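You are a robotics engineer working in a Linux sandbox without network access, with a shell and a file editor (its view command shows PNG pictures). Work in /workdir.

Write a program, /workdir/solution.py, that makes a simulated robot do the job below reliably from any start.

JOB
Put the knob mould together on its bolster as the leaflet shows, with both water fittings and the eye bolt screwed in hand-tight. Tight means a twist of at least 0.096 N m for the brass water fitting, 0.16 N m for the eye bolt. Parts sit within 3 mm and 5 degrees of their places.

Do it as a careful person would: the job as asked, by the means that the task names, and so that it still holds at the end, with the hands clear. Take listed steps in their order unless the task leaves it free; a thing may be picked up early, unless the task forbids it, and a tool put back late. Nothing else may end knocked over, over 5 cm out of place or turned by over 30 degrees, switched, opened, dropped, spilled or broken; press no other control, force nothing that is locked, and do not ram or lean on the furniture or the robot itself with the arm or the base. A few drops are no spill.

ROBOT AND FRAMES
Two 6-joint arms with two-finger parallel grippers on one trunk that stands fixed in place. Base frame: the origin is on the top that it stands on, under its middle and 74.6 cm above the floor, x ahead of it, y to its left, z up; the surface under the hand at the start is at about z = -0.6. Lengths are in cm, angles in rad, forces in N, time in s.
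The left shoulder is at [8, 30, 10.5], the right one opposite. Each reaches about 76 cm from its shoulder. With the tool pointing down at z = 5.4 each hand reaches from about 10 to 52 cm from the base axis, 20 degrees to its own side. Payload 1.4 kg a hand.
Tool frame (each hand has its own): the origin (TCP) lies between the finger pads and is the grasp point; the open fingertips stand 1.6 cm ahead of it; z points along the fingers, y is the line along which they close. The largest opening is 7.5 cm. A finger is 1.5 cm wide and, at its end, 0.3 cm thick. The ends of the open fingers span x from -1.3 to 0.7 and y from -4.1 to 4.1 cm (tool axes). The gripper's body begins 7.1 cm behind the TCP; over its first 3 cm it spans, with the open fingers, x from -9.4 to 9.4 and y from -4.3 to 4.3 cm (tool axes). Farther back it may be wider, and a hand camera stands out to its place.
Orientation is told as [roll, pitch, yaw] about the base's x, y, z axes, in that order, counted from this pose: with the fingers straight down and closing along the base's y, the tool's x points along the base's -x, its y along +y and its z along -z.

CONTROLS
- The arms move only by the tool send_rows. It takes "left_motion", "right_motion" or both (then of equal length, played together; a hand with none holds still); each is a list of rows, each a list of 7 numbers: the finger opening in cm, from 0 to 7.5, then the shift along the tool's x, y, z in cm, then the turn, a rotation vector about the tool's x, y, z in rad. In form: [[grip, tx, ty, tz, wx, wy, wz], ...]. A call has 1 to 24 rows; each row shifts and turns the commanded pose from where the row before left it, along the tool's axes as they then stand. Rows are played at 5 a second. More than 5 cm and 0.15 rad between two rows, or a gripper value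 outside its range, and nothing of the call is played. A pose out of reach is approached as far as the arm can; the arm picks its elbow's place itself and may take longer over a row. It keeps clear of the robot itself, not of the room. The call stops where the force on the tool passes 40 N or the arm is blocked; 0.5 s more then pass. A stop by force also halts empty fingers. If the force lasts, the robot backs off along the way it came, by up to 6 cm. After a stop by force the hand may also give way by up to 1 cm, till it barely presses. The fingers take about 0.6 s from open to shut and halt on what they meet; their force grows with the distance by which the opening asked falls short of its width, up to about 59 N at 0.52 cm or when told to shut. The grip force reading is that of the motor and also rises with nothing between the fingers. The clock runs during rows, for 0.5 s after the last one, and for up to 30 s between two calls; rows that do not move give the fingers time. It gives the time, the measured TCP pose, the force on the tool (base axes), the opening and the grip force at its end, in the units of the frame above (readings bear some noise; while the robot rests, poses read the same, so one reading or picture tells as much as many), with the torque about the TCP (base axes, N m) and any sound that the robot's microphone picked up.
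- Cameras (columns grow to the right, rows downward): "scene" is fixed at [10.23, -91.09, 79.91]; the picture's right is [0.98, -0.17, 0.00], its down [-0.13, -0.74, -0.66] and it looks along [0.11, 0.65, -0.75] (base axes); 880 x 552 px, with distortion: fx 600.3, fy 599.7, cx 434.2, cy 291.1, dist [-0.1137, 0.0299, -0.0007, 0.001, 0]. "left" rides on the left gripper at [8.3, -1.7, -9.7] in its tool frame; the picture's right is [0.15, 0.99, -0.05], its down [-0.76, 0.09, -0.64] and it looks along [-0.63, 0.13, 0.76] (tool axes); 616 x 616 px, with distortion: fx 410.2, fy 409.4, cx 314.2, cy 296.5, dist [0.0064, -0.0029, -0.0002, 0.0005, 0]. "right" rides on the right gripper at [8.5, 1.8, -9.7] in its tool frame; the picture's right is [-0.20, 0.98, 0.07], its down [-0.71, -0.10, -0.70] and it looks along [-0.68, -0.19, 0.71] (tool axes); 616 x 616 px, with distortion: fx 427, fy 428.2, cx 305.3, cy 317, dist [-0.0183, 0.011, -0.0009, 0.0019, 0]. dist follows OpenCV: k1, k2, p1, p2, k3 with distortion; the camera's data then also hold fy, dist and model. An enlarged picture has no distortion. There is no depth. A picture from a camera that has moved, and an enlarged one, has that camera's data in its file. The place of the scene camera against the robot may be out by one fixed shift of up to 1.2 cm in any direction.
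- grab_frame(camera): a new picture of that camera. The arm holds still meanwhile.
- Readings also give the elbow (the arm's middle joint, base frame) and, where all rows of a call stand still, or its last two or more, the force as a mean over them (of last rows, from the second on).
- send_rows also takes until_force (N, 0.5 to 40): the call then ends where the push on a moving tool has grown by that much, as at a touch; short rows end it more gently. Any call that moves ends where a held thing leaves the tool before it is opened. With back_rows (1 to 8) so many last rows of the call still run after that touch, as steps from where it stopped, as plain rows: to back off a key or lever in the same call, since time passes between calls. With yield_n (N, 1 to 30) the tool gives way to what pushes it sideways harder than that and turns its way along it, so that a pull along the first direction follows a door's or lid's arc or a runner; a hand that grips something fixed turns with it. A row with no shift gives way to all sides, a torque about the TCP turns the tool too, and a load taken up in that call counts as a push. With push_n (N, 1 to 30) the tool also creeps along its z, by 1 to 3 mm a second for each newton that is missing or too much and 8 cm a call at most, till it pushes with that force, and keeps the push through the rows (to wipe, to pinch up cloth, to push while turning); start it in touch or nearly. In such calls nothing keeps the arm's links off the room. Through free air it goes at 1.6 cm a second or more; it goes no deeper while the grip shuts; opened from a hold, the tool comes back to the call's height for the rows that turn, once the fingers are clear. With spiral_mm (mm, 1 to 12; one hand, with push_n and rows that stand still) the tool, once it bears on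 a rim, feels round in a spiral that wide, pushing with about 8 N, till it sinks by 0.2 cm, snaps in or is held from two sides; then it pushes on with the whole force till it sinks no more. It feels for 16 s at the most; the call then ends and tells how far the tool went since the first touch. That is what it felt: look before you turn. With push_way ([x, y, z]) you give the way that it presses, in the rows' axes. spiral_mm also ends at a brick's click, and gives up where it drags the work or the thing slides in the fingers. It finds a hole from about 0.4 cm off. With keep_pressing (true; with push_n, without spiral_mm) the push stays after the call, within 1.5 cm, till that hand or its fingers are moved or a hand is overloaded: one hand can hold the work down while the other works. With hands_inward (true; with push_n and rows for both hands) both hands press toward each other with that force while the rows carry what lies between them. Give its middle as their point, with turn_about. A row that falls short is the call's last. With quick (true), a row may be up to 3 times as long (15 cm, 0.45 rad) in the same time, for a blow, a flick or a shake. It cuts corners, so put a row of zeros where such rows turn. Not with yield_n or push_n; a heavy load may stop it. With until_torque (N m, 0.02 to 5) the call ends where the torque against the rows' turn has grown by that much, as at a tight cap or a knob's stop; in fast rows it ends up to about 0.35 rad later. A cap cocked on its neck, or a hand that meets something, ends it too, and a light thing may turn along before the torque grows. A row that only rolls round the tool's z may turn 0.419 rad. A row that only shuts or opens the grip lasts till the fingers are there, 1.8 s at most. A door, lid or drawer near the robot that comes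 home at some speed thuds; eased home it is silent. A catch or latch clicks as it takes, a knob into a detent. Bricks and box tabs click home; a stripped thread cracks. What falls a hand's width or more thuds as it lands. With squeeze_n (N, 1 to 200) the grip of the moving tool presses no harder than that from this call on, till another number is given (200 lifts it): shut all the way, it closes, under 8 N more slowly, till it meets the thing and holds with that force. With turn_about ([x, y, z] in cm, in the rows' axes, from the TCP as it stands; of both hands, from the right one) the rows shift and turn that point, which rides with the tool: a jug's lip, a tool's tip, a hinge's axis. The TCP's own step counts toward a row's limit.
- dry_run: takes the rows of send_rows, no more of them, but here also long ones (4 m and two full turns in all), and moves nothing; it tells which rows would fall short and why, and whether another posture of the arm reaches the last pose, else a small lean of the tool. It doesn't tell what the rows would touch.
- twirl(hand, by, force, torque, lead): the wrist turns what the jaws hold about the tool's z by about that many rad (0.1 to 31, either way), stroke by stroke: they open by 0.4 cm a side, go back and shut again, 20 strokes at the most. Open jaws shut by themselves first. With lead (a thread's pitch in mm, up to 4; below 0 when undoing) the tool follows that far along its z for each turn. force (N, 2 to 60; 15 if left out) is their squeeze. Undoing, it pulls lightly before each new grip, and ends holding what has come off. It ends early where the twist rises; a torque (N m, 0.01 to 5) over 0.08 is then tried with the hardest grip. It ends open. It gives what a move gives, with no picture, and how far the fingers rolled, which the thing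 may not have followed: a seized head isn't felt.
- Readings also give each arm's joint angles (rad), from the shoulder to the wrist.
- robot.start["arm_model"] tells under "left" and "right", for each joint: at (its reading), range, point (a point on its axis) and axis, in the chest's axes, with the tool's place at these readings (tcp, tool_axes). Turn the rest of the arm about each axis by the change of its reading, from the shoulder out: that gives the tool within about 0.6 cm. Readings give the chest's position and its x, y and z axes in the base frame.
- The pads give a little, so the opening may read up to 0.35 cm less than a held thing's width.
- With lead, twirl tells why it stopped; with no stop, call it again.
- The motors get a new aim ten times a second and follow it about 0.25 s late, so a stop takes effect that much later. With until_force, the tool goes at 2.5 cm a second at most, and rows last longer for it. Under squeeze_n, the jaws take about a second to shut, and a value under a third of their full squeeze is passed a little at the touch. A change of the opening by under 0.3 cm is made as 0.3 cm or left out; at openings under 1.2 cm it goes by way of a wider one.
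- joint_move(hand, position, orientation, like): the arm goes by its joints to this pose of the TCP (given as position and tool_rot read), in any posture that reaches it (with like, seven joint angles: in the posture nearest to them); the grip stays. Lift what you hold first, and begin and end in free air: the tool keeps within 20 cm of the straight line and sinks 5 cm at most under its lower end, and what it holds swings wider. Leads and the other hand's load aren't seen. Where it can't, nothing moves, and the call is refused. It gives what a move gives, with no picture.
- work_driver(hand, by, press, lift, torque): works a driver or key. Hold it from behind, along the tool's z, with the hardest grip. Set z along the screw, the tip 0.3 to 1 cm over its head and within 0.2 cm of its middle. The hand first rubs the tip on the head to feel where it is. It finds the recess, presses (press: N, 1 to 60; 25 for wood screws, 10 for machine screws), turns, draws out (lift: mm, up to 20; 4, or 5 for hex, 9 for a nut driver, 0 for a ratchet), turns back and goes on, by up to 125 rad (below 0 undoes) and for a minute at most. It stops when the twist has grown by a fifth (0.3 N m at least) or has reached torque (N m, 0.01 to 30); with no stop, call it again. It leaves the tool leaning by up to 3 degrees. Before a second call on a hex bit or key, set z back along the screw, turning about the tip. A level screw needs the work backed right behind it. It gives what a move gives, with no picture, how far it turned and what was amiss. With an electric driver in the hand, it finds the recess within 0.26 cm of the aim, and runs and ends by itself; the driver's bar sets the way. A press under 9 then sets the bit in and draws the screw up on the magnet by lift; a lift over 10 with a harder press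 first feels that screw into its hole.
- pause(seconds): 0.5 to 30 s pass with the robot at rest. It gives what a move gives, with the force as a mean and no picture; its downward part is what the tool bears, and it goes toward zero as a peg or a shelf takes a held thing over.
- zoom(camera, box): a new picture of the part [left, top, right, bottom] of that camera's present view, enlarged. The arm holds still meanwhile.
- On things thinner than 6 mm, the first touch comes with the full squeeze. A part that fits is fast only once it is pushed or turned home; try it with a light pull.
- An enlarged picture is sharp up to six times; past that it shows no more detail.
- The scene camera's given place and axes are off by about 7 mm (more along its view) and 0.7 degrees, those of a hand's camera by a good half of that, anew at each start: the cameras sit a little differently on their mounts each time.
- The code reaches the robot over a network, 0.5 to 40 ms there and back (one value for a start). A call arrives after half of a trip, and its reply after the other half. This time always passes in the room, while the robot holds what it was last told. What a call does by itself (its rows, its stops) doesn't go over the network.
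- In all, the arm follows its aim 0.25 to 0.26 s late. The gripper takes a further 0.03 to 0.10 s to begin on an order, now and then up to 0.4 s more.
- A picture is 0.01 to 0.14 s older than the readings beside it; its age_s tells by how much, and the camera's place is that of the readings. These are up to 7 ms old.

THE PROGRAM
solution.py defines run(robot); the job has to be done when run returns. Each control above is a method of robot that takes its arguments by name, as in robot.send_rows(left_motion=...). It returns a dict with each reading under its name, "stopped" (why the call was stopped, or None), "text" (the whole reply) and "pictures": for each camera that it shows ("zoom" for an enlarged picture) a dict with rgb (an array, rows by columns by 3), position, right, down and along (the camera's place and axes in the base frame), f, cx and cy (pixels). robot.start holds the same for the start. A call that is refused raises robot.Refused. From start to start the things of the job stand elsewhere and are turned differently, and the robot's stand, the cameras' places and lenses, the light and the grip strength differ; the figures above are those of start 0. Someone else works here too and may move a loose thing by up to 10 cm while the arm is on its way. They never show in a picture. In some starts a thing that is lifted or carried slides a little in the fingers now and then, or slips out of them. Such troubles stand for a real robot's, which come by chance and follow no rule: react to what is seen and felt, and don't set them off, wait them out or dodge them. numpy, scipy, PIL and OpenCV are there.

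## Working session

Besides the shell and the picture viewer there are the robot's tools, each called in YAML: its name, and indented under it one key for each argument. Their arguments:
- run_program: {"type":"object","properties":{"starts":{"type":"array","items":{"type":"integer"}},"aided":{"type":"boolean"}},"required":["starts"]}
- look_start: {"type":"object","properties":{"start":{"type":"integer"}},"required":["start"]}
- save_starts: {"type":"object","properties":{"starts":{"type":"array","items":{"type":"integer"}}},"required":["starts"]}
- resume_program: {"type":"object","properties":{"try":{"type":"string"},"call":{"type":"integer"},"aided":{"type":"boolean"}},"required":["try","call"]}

Start 0 reads:
clock: 0.0
left_position: [39.66, 29.64, 12.04]
left_tool_rot: [-0.005, 0.015, 0.001]
left_force: [-0.3, 0.7, 0.3]
left_torque: [-0.02, -0.01, 0.01]
left_opening: 7.5
left_gripper_force: 0.1
left_joint angles: [0.007, 0.442, 0.0, 1.306, 1.412, 1.566, 0.007]
left_elbow: [19.3, 29.9, 34.38]
right_position: [39.65, -29.69, 12.5]
right_tool_rot: [0.005, 0.017, 0.0]
right_force: [-0.1, 0.1, -1.0]
right_torque: [0.02, 0.01, 0.05]
right_opening: 7.5
right_gripper_force: 0.0
right_joint angles: [0.005, 0.445, 0.0, 1.283, 1.433, 1.566, 0.005]
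right_elbow: [19.41, -29.89, 34.29]
chest position: [0.01, 0.0, 10.5]
chest axes: [[1.0, 0.0, 0.0], [0.0, 1.0, 0.0], [0.0, 0.0, 1.0]]
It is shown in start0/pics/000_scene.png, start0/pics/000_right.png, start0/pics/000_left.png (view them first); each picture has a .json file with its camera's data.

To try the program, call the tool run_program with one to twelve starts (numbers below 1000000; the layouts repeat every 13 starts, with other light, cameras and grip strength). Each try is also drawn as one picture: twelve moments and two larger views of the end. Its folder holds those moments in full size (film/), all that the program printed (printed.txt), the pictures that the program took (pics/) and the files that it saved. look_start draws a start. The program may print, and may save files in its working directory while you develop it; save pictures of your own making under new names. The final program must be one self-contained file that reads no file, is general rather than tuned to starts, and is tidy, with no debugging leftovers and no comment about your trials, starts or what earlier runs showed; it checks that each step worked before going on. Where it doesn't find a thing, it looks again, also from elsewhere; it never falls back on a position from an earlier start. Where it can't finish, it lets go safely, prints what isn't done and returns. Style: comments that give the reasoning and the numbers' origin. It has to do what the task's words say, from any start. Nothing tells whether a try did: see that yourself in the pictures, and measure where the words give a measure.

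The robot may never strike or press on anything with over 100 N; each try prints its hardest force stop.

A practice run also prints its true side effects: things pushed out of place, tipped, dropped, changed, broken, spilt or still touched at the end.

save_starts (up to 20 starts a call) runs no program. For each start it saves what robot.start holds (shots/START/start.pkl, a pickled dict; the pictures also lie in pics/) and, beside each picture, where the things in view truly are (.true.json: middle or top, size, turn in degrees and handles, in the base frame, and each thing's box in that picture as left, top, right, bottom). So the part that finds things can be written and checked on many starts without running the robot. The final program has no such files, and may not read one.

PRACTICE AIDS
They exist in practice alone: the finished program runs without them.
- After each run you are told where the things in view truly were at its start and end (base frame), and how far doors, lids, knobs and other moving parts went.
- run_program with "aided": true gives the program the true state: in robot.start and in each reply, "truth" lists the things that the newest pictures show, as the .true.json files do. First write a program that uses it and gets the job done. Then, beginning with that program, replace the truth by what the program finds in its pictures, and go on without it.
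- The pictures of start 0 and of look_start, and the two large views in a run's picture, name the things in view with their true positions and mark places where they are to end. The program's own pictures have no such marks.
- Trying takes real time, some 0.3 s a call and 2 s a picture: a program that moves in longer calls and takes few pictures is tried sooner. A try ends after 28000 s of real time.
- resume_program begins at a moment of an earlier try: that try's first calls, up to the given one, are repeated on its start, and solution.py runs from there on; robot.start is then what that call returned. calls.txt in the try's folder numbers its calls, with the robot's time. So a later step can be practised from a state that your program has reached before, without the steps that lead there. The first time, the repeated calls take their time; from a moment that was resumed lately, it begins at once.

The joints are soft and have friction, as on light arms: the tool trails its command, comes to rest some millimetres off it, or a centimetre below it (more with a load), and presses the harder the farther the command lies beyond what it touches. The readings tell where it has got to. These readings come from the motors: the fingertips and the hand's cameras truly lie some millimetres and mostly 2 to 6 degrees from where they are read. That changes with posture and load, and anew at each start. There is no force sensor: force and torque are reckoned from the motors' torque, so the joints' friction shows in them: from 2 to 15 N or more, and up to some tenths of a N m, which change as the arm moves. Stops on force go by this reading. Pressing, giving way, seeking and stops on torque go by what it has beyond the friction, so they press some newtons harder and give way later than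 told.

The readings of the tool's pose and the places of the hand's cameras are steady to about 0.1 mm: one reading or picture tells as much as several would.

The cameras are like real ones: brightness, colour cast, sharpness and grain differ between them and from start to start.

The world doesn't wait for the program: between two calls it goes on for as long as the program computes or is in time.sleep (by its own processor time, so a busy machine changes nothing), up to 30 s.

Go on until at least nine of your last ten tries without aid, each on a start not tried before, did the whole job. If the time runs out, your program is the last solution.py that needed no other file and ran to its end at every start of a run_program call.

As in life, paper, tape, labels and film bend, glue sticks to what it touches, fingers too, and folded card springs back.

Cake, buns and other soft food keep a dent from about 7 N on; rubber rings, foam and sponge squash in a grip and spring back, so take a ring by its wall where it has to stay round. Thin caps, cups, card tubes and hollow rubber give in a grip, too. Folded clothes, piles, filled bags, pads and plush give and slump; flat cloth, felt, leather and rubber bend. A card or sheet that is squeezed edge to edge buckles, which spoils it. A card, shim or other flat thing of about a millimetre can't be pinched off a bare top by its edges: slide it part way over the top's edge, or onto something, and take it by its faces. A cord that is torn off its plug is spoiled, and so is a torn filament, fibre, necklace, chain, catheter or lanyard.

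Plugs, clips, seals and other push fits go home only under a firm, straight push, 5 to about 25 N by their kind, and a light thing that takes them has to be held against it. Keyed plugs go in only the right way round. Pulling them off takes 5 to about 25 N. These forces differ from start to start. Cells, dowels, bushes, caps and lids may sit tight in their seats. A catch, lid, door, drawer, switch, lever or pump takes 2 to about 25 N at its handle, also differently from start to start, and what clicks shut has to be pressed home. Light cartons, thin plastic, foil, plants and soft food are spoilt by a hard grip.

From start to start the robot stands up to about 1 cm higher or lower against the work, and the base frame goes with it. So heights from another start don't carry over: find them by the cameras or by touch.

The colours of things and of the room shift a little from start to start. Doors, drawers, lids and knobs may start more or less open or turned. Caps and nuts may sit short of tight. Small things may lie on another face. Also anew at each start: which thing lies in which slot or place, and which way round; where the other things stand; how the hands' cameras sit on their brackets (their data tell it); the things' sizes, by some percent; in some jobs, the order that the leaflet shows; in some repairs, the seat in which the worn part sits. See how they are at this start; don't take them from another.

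```bash
cd /workdir; ls -laR . | head -50; cat start0/pics/*.json; nproc; free -g
```

```text
.:
total 16
drwxr-xr-x  4 agent agent 4096 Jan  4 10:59 .
drwxr-xr-x 22 root  root  4096 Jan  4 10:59 ..
drwxr-xr-x  2 agent agent 4096 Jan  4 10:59 pics
drwxr-xr-x  3 agent agent 4096 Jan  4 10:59 start0

./pics:
total 8
drwxr-xr-x 2 agent agent 4096 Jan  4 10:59 .
drwxr-xr-x 4 agent agent 4096 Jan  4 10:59 ..

./start0:
total 12
drwxr-xr-x 3 agent agent 4096 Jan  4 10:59 .
drwxr-xr-x 4 agent agent 4096 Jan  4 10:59 ..
drwxr-xr-x 2 agent agent 4096 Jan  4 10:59 pics

./start0/pics:
total 1476
drwxr-xr-x 2 agent agent   4096 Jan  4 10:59 .
drwxr-xr-x 3 agent agent   4096 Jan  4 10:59 ..
-rw-r--r-- 1 agent agent    273 Jan  1  1970 000_left.json
-rw-r--r-- 1 agent agent 369230 Jan  1  1970 000_left.png
-rw-r--r-- 1 agent agent    274 Jan  1  1970 000_right.json
-rw-r--r-- 1 agent agent 425380 Jan  1  1970 000_right.png
-rw-r--r-- 1 agent agent    273 Jan  1  1970 000_scene.json
-rw-r--r-- 1 agent agent 689923 Jan  1  1970 000_scene.png
{"position": [31.52, 28.08, 21.98], "right": [-0.1482, 0.988, 0.0431], "down": [0.7699, 0.0879, 0.6321], "along": [0.6207, 0.1269, -0.7737], "f": 410.2, "cx": 314.2, "cy": 296.5, "fy": 409.4, "dist": [0.0064, -0.0029, -0.0002, 0.0005, 0], "model": "radial", "age_s": 0.042}{"position": [31.26, -27.95, 22.21], "right": [0.2009, 0.9774, -0.0649], "down": [0.7207, -0.1027, 0.6856], "along": [0.6635, -0.1845, -0.725], "f": 427.0, "cx": 305.3, "cy": 317.0, "fy": 428.2, "dist": [-0.0183, 0.011, -0.0009, 0.0019, 0], "model": "radial", "age_s": 0.03}{"position": [10.23, -91.09, 79.91], "right": [0.985, -0.1727, 0.0], "down": [-0.1298, -0.7406, -0.6593], "along": [0.1138, 0.6494, -0.7519], "f": 600.3, "cx": 434.2, "cy": 291.1, "fy": 599.7, "dist": [-0.1137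, 0.0299, -0.0007, 0.001, 0], "model": "radial", "age_s": 0.114}2
               total        used        free      shared  buff/cache   available
Mem:               3           0           3           0           0           3
Swap:              0           0           0
```

View /workdir/start0/pics/000_scene.png

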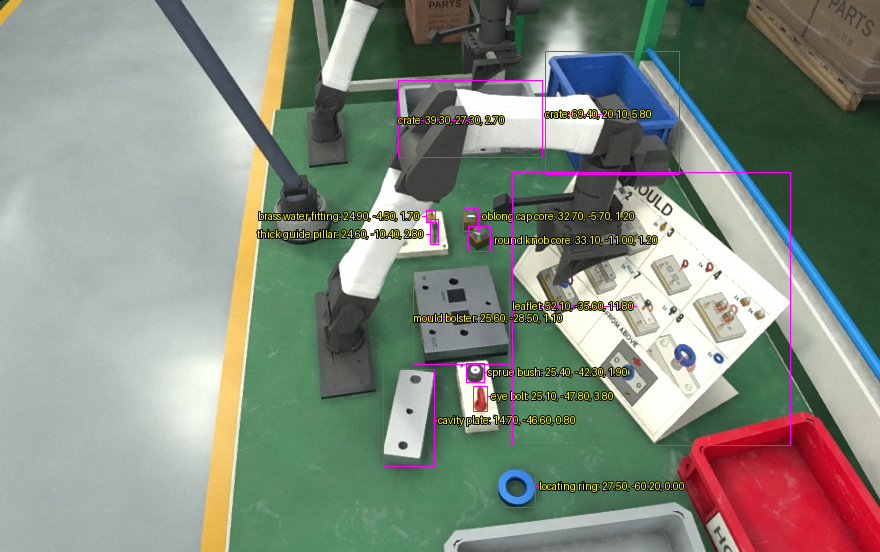

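View /workdir/start0/pics/000_right.png

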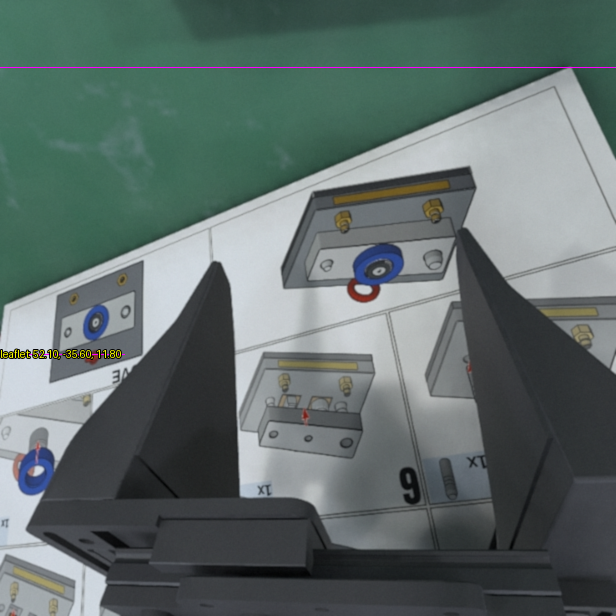

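View /workdir/start0/pics/000_left.png

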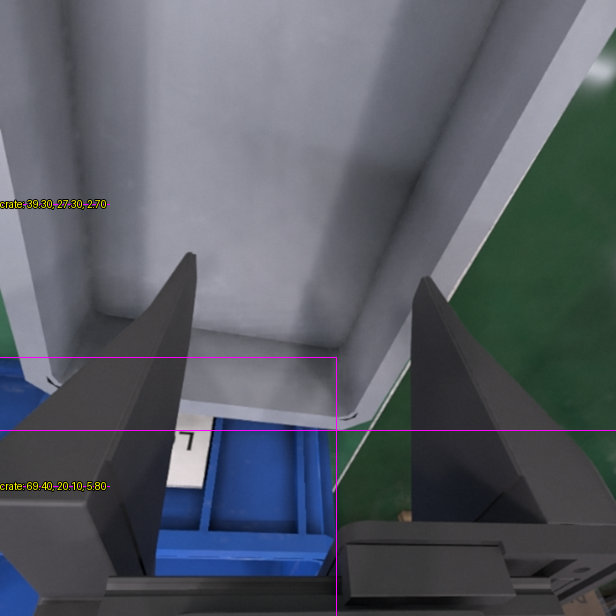

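save_starts:
  starts: [0,1,2,3,4,5,6,7,8,9,10,11,12,13,14,15,16,17,18,19]

```text
shots/0: start.pkl, pics/000_scene.true.json, pics/000_right.true.json, pics/000_left.true.json
shots/1: start.pkl, pics/000_scene.true.json, pics/000_right.true.json, pics/000_left.true.json
shots/2: start.pkl, pics/000_scene.true.json, pics/000_right.true.json, pics/000_left.true.json
shots/3: start.pkl, pics/000_scene.true.json, pics/000_right.true.json, pics/000_left.true.json
shots/4: start.pkl, pics/000_scene.true.json, pics/000_right.true.json, pics/000_left.true.json
shots/5: start.pkl, pics/000_scene.true.json, pics/000_right.true.json, pics/000_left.true.json
shots/6: start.pkl, pics/000_scene.true.json, pics/000_right.true.json, pics/000_left.true.json
shots/7: start.pkl, pics/000_scene.true.json, pics/000_right.true.json, pics/000_left.true.json
shots/8: start.pkl, 
shots/9: start.pkl, pics/000_scene.true.json, pics/000_right.true.json, pics/000_left.true.json
shots/10: start.pkl, pics/000_scene.true.json, pics/000_right.true.json, pics/000_left.true.json
shots/11: start.pkl, pics/000_scene.true.json, pics/000_right.true.json, pics/000_left.true.json
shots/12: start.pkl, pics/000_scene.true.json, pics/000_right.true.json, pics/000_left.true.json
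shots/13: start.pkl, pics/000_scene.true.json, pics/000_right.true.json, pics/000_left.true.json
shots/14: start.pkl, pics/000_scene.true.json, pics/000_right.true.json, pics/000_left.true.json
shots/15: start.pkl, pics/000_scene.true.json, pics/000_right.true.json, pics/000_left.true.json
shots/16: start.pkl, pics/000_scene.true.json, pics/000_right.true.json, pics/000_left.true.json
shots/17: start.pkl, pics/000_scene.true.json, pics/000_right.true.json, pics/000_left.true.json
shots/18: start.pkl, pics/000_scene.true.json, pics/000_right.true.json, pics/000_left.true.json
shots/19: start.pkl, pics/000_scene.true.json, pics/000_right.true.json, pics/000_left.true.json
```

look_start:
  start: 1

```text
clock: 0.0
left_position: [39.65, 29.66, 11.69]
left_tool_rot: [-0.005, 0.016, 0.0]
left_force: [-0.2, 0.1, 0.6]
left_torque: [-0.01, 0.02, 0.01]
left_opening: 7.51
left_gripper_force: 0.2
left_joint angles: [0.007, 0.44, 0.0, 1.321, 1.396, 1.566, 0.007]
left_elbow: [19.21, 29.89, 34.41]
right_position: [18.95, -62.74, 12.15]
right_tool_rot: [-0.014, 0.0, -0.002]
right_force: [0.5, 0.9, 0.2]
right_torque: [0.02, -0.01, 0.02]
right_opening: 7.51
right_gripper_force: 0.1
right_joint angles: [-1.08, 0.372, 0.0, 1.396, 1.361, 1.576, -1.079]
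right_elbow: [11.41, -40.2, 35.13]
chest position: [0.02, 0.01, 10.5]
chest axes: [[1.0, 0.0, 0.0], [0.0, 1.0, 0.0], [0.0, 0.0, 1.0]]
pictures: runs/002_start1/pics/000_scene.png, runs/002_start1/pics/000_right.png, runs/002_start1/pics/000_left.png
```

```bash
cd /workdir; cat shots/0/pics/000_scene.true.json; echo; ls -R shots/8 shots/0; python -c "
import pickle
d=pickle.load(open('shots/0/start.pkl','rb'))
for k,v in d.items():
    if k!='pictures': print(k,repr(v))
print({k:{a:(b if a!='rgb' else b.shape) for a,b in v.items()} for k,v in d['pictures'].items()})
"; python -V; pip list 2>/dev/null
```

```text
{"time_s": 0.0, "things": [{"name": "thick guide pillar", "centre": [24.6, -10.4, 2.8], "size": [1.6, 1.6, 6.2], "yaw": -93.0, "tilt": 0, "foot_top_z": [-0.3, 5.9], "box": [430, 219, 438, 244]}, {"name": "round knob core", "centre": [33.1, -11.0, 1.2], "size": [2.9, 2.9, 3.7], "yaw": -67.0, "tilt": 0, "foot_top_z": [-0.6, 3.1], "box": [468, 226, 490, 251]}, {"name": "oblong cap core", "centre": [32.7, -5.7, 1.2], "size": [2.9, 2.9, 3.7], "yaw": -13.0, "tilt": 0, "foot_top_z": [-0.6, 3.1], "box": [463, 208, 478, 231]}, {"name": "cavity plate", "centre": [14.7, -46.6, 0.8], "size": [14.6, 5.4, 2.7], "yaw": -108.0, "tilt": 0, "foot_top_z": [-0.6, 2.1], "box": [383, 369, 434, 466]}, {"name": "sprue bush", "centre": [25.4, -42.3, 1.9], "size": [2.7, 2.7, 4.2], "yaw": -93.0, "tilt": 0, "foot_top_z": [-0.2, 4.0], "box": [466, 363, 484, 382]}, {"name": "locating ring", "centre": [27.5, -60.2, 0.0], "size": [5.1, 5.1, 1.3], "yaw": -118.0, "tilt": 0, "foot_top_z": [-0.6, 0.7], "box": [497, 469, 535, 507]}, {"name": "brass water fitting", "centre": [24.9, -4.5, 1.7], "size": [1.9, 1.7, 3.3], "yaw": -93.0, "tilt": 0, "foot_top_z": [0.1, 3.4], "box": [426, 210, 435, 222]},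 {"name": "eye bolt", "centre": [25.1, -47.8, 3.8], "size": [3.7, 1.9, 5.1], "yaw": -93.0, "tilt": 0, "foot_top_z": [1.3, 6.4], "box": [473, 386, 487, 411]}, {"name": "crate", "centre": [39.3, 27.3, 2.7], "size": [31.8, 21.1, 6.5], "yaw": -4.0, "tilt": 0, "foot_top_z": [-0.6, 5.9], "box": [398, 80, 542, 157]}, {"name": "leaflet", "centre": [52.1, -35.6, 11.8], "size": [39.4, 18.0, 24.9], "yaw": -72.0, "tilt": 0, "foot_top_z": [-0.6, 24.3], "box": [512, 172, 790, 445]}, {"name": "mould bolster", "centre": [25.6, -28.5, 1.1], "size": [17.5, 13.6, 3.4], "yaw": -92.0, "tilt": 0, "foot_top_z": [-0.6, 2.8], "box": [413, 265, 509, 364]}, {"name": "crate", "centre": [69.4, 20.1, 5.8], "size": [31.2, 20.0, 12.8], "yaw": -91.0, "tilt": 0, "foot_top_z": [-0.6, 12.2], "box": [545, 51, 679, 174]}]}
shots/0:
pics
start.pkl

shots/0/pics:
000_left.json
000_left.png
000_left.true.json
000_right.json
000_right.png
000_right.true.json
000_scene.json
000_scene.png
000_scene.true.json

shots/8:
pics
start.pkl

shots/8/pics:
000_left.json
000_left.png
000_right.json
000_right.png
000_scene.json
000_scene.png
stopped None
text 'clock: 0.0\nleft_position: [39.66, 29.64, 12.04]\nleft_tool_rot: [-0.005, 0.015, 0.001]\nleft_force: [-0.3, 0.7, 0.3]\nleft_torque: [-0.02, -0.01, 0.01]\nleft_opening: 7.5\nleft_gripper_force: 0.1\nleft_joint angles: [0.007, 0.442, 0.0, 1.306, 1.412, 1.566, 0.007]\nleft_elbow: [19.3, 29.9, 34.38]\nright_position: [39.65, -29.69, 12.5]\nright_tool_rot: [0.005, 0.017, 0.0]\nright_force: [-0.1, 0.1, -1.0]\nright_torque: [0.02, 0.01, 0.05]\nright_opening: 7.5\nright_gripper_force: 0.0\nright_joint angles: [0.005, 0.445, 0.0, 1.283, 1.433, 1.566, 0.005]\nright_elbow: [19.41, -29.89, 34.29]\nchest position: [0.01, 0.0, 10.5]\nchest axes: [[1.0, 0.0, 0.0], [0.0, 1.0, 0.0], [0.0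, 0.0, 1.0]]'
clock 0.0
left_position [39.66, 29.64, 12.04]
left_tool_rot [-0.005, 0.015, 0.001]
left_force [-0.3, 0.7, 0.3]
left_torque [-0.02, -0.01, 0.01]
left_opening 7.5
left_gripper_force 0.1
left_joint angles [0.007, 0.442, 0.0, 1.306, 1.412, 1.566, 0.007]
left_elbow [19.3, 29.9, 34.38]
right_position [39.65, -29.69, 12.5]
right_tool_rot [0.005, 0.017, 0.0]
right_force [-0.1, 0.1, -1.0]
right_torque [0.02, 0.01, 0.05]
right_opening 7.5
right_gripper_force 0.0
right_joint angles [0.005, 0.445, 0.0, 1.283, 1.433, 1.566, 0.005]
right_elbow [19.41, -29.89, 34.29]
chest position [0.01, 0.0, 10.5]
chest axes [[1.0, 0.0, 0.0], [0.0, 1.0, 0.0], [0.0, 0.0, 1.0]]
arm_model {'left': {'at': [0.00698, 0.44104, 0.0, 1.30586, 1.4111, 1.56608, 0.00681], 'range': [[-2.58309, 3.01942], [-1.53589, 2.05949], [0.0, 0.0], [0.03491, 3.05433], [-1.53589, 1.53589], [0.03491, 3.10669], [-2.05949, 2.05949]], 'point': [[6.0, 30.0, -4.09], [8.0, 29.98, 0.0], [8.0, 29.98, 0.0], [19.27, 29.9, 23.88], [44.44, 29.73, 25.49], [48.27, 29.7, 18.03], [44.26, 29.71, 14.56]], 'axis': [[0.0, 0.0, -1.0], [0.007, 1.0, 0.0], [0.0, 0.0, 0.0], [0.007, 1.0, 0.0], [0.007, 1.0, 0.0], [0.9998, -0.007, -0.0164], [0.0164, 0.0046, 0.9999]], 'slides': [False, False, False, False, False, False, False], 'tcp': [39.65, 29.65, 1.54], 'tool_axes': [[-0.9999, 0.0002, 0.0164], [0.0001, 1.0, -0.0046], [-0.0164, -0.0046, -0.9999]]}, 'right': {'at': [0.00559, 0.44506, 0.0, 1.28212, 1.43222, 1.56486, 0.00559], 'range': [[-2.58309, 3.01942], [-1.53589, 2.05949], [0.0, 0.0], [0.03491, 3.05433], [-1.53589, 1.53589], [0.03491, 3.10669], [-2.05949, 2.05949]], 'point': [[6.0, -30.0, -4.09], [8.0, -29.99, 0.0], [8.0, -29.99, 0.0], [19.37, -29.92, 23.83], [44.5, -29.78, 25.94], [48.32, -29.76, 18.47], [44.31, -29.77, 15.01]], 'axis':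 [[0.0, 0.0, 1.0], [-0.0056, 1.0, 0.0], [0.0, 0.0, 0.0], [-0.0056, 1.0, 0.0], [-0.0056, 1.0, 0.0], [-0.9998, -0.0056, 0.0178], [-0.0179, 0.0059, -0.9998]], 'slides': [False, False, False, False, False, False, False], 'tcp': [39.67, -29.69, 1.99], 'tool_axes': [[-0.9998, 0.0, 0.0179], [0.0002, 1.0, 0.0059], [-0.0179, 0.0059, -0.9998]]}}
{'scene': {'position': array([ 10.23, -91.09,  79.91]), 'right': array([ 0.985 , -0.1727,  0.    ]), 'down': array([-0.1298, -0.7406, -0.6593]), 'along': array([ 0.1138,  0.6494, -0.7519]), 'f': 600.3, 'cx': 434.2, 'cy': 291.1, 'fy': 599.7, 'dist': array([-0.1137,  0.0299, -0.0007,  0.001 ,  0.    ]), 'model': 'radial', 'age_s': 0.114, 'rgb': (552, 880, 3)}, 'right': {'position': array([ 31.26, -27.95,  22.21]), 'right': array([ 0.2009,  0.9774, -0.0649]), 'down': array([ 0.7207, -0.1027,  0.6856]), 'along': array([ 0.6635, -0.1845, -0.725 ]), 'f': 427.0, 'cx': 305.3, 'cy': 317.0, 'fy': 428.2, 'dist': array([-0.0183,  0.011 , -0.0009,  0.0019,  0.    ]), 'model': 'radial', 'age_s': 0.03, 'rgb': (616, 616, 3)}, 'left': {'position': array([31.52, 28.08, 21.98]), 'right': array([-0.1482,  0.988 ,  0.0431]), 'down': array([0.7699, 0.0879, 0.6321]), 'along': array([ 0.6207,  0.1269, -0.7737]), 'f': 410.2, 'cx': 314.2, 'cy': 296.5, 'fy': 409.4, 'dist': array([ 0.0064, -0.0029, -0.0002,  0.0005,  0.    ]), 'model': 'radial', 'age_s': 0.042, 'rgb': (616, 616, 3)}}
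Python 3.13.15
```

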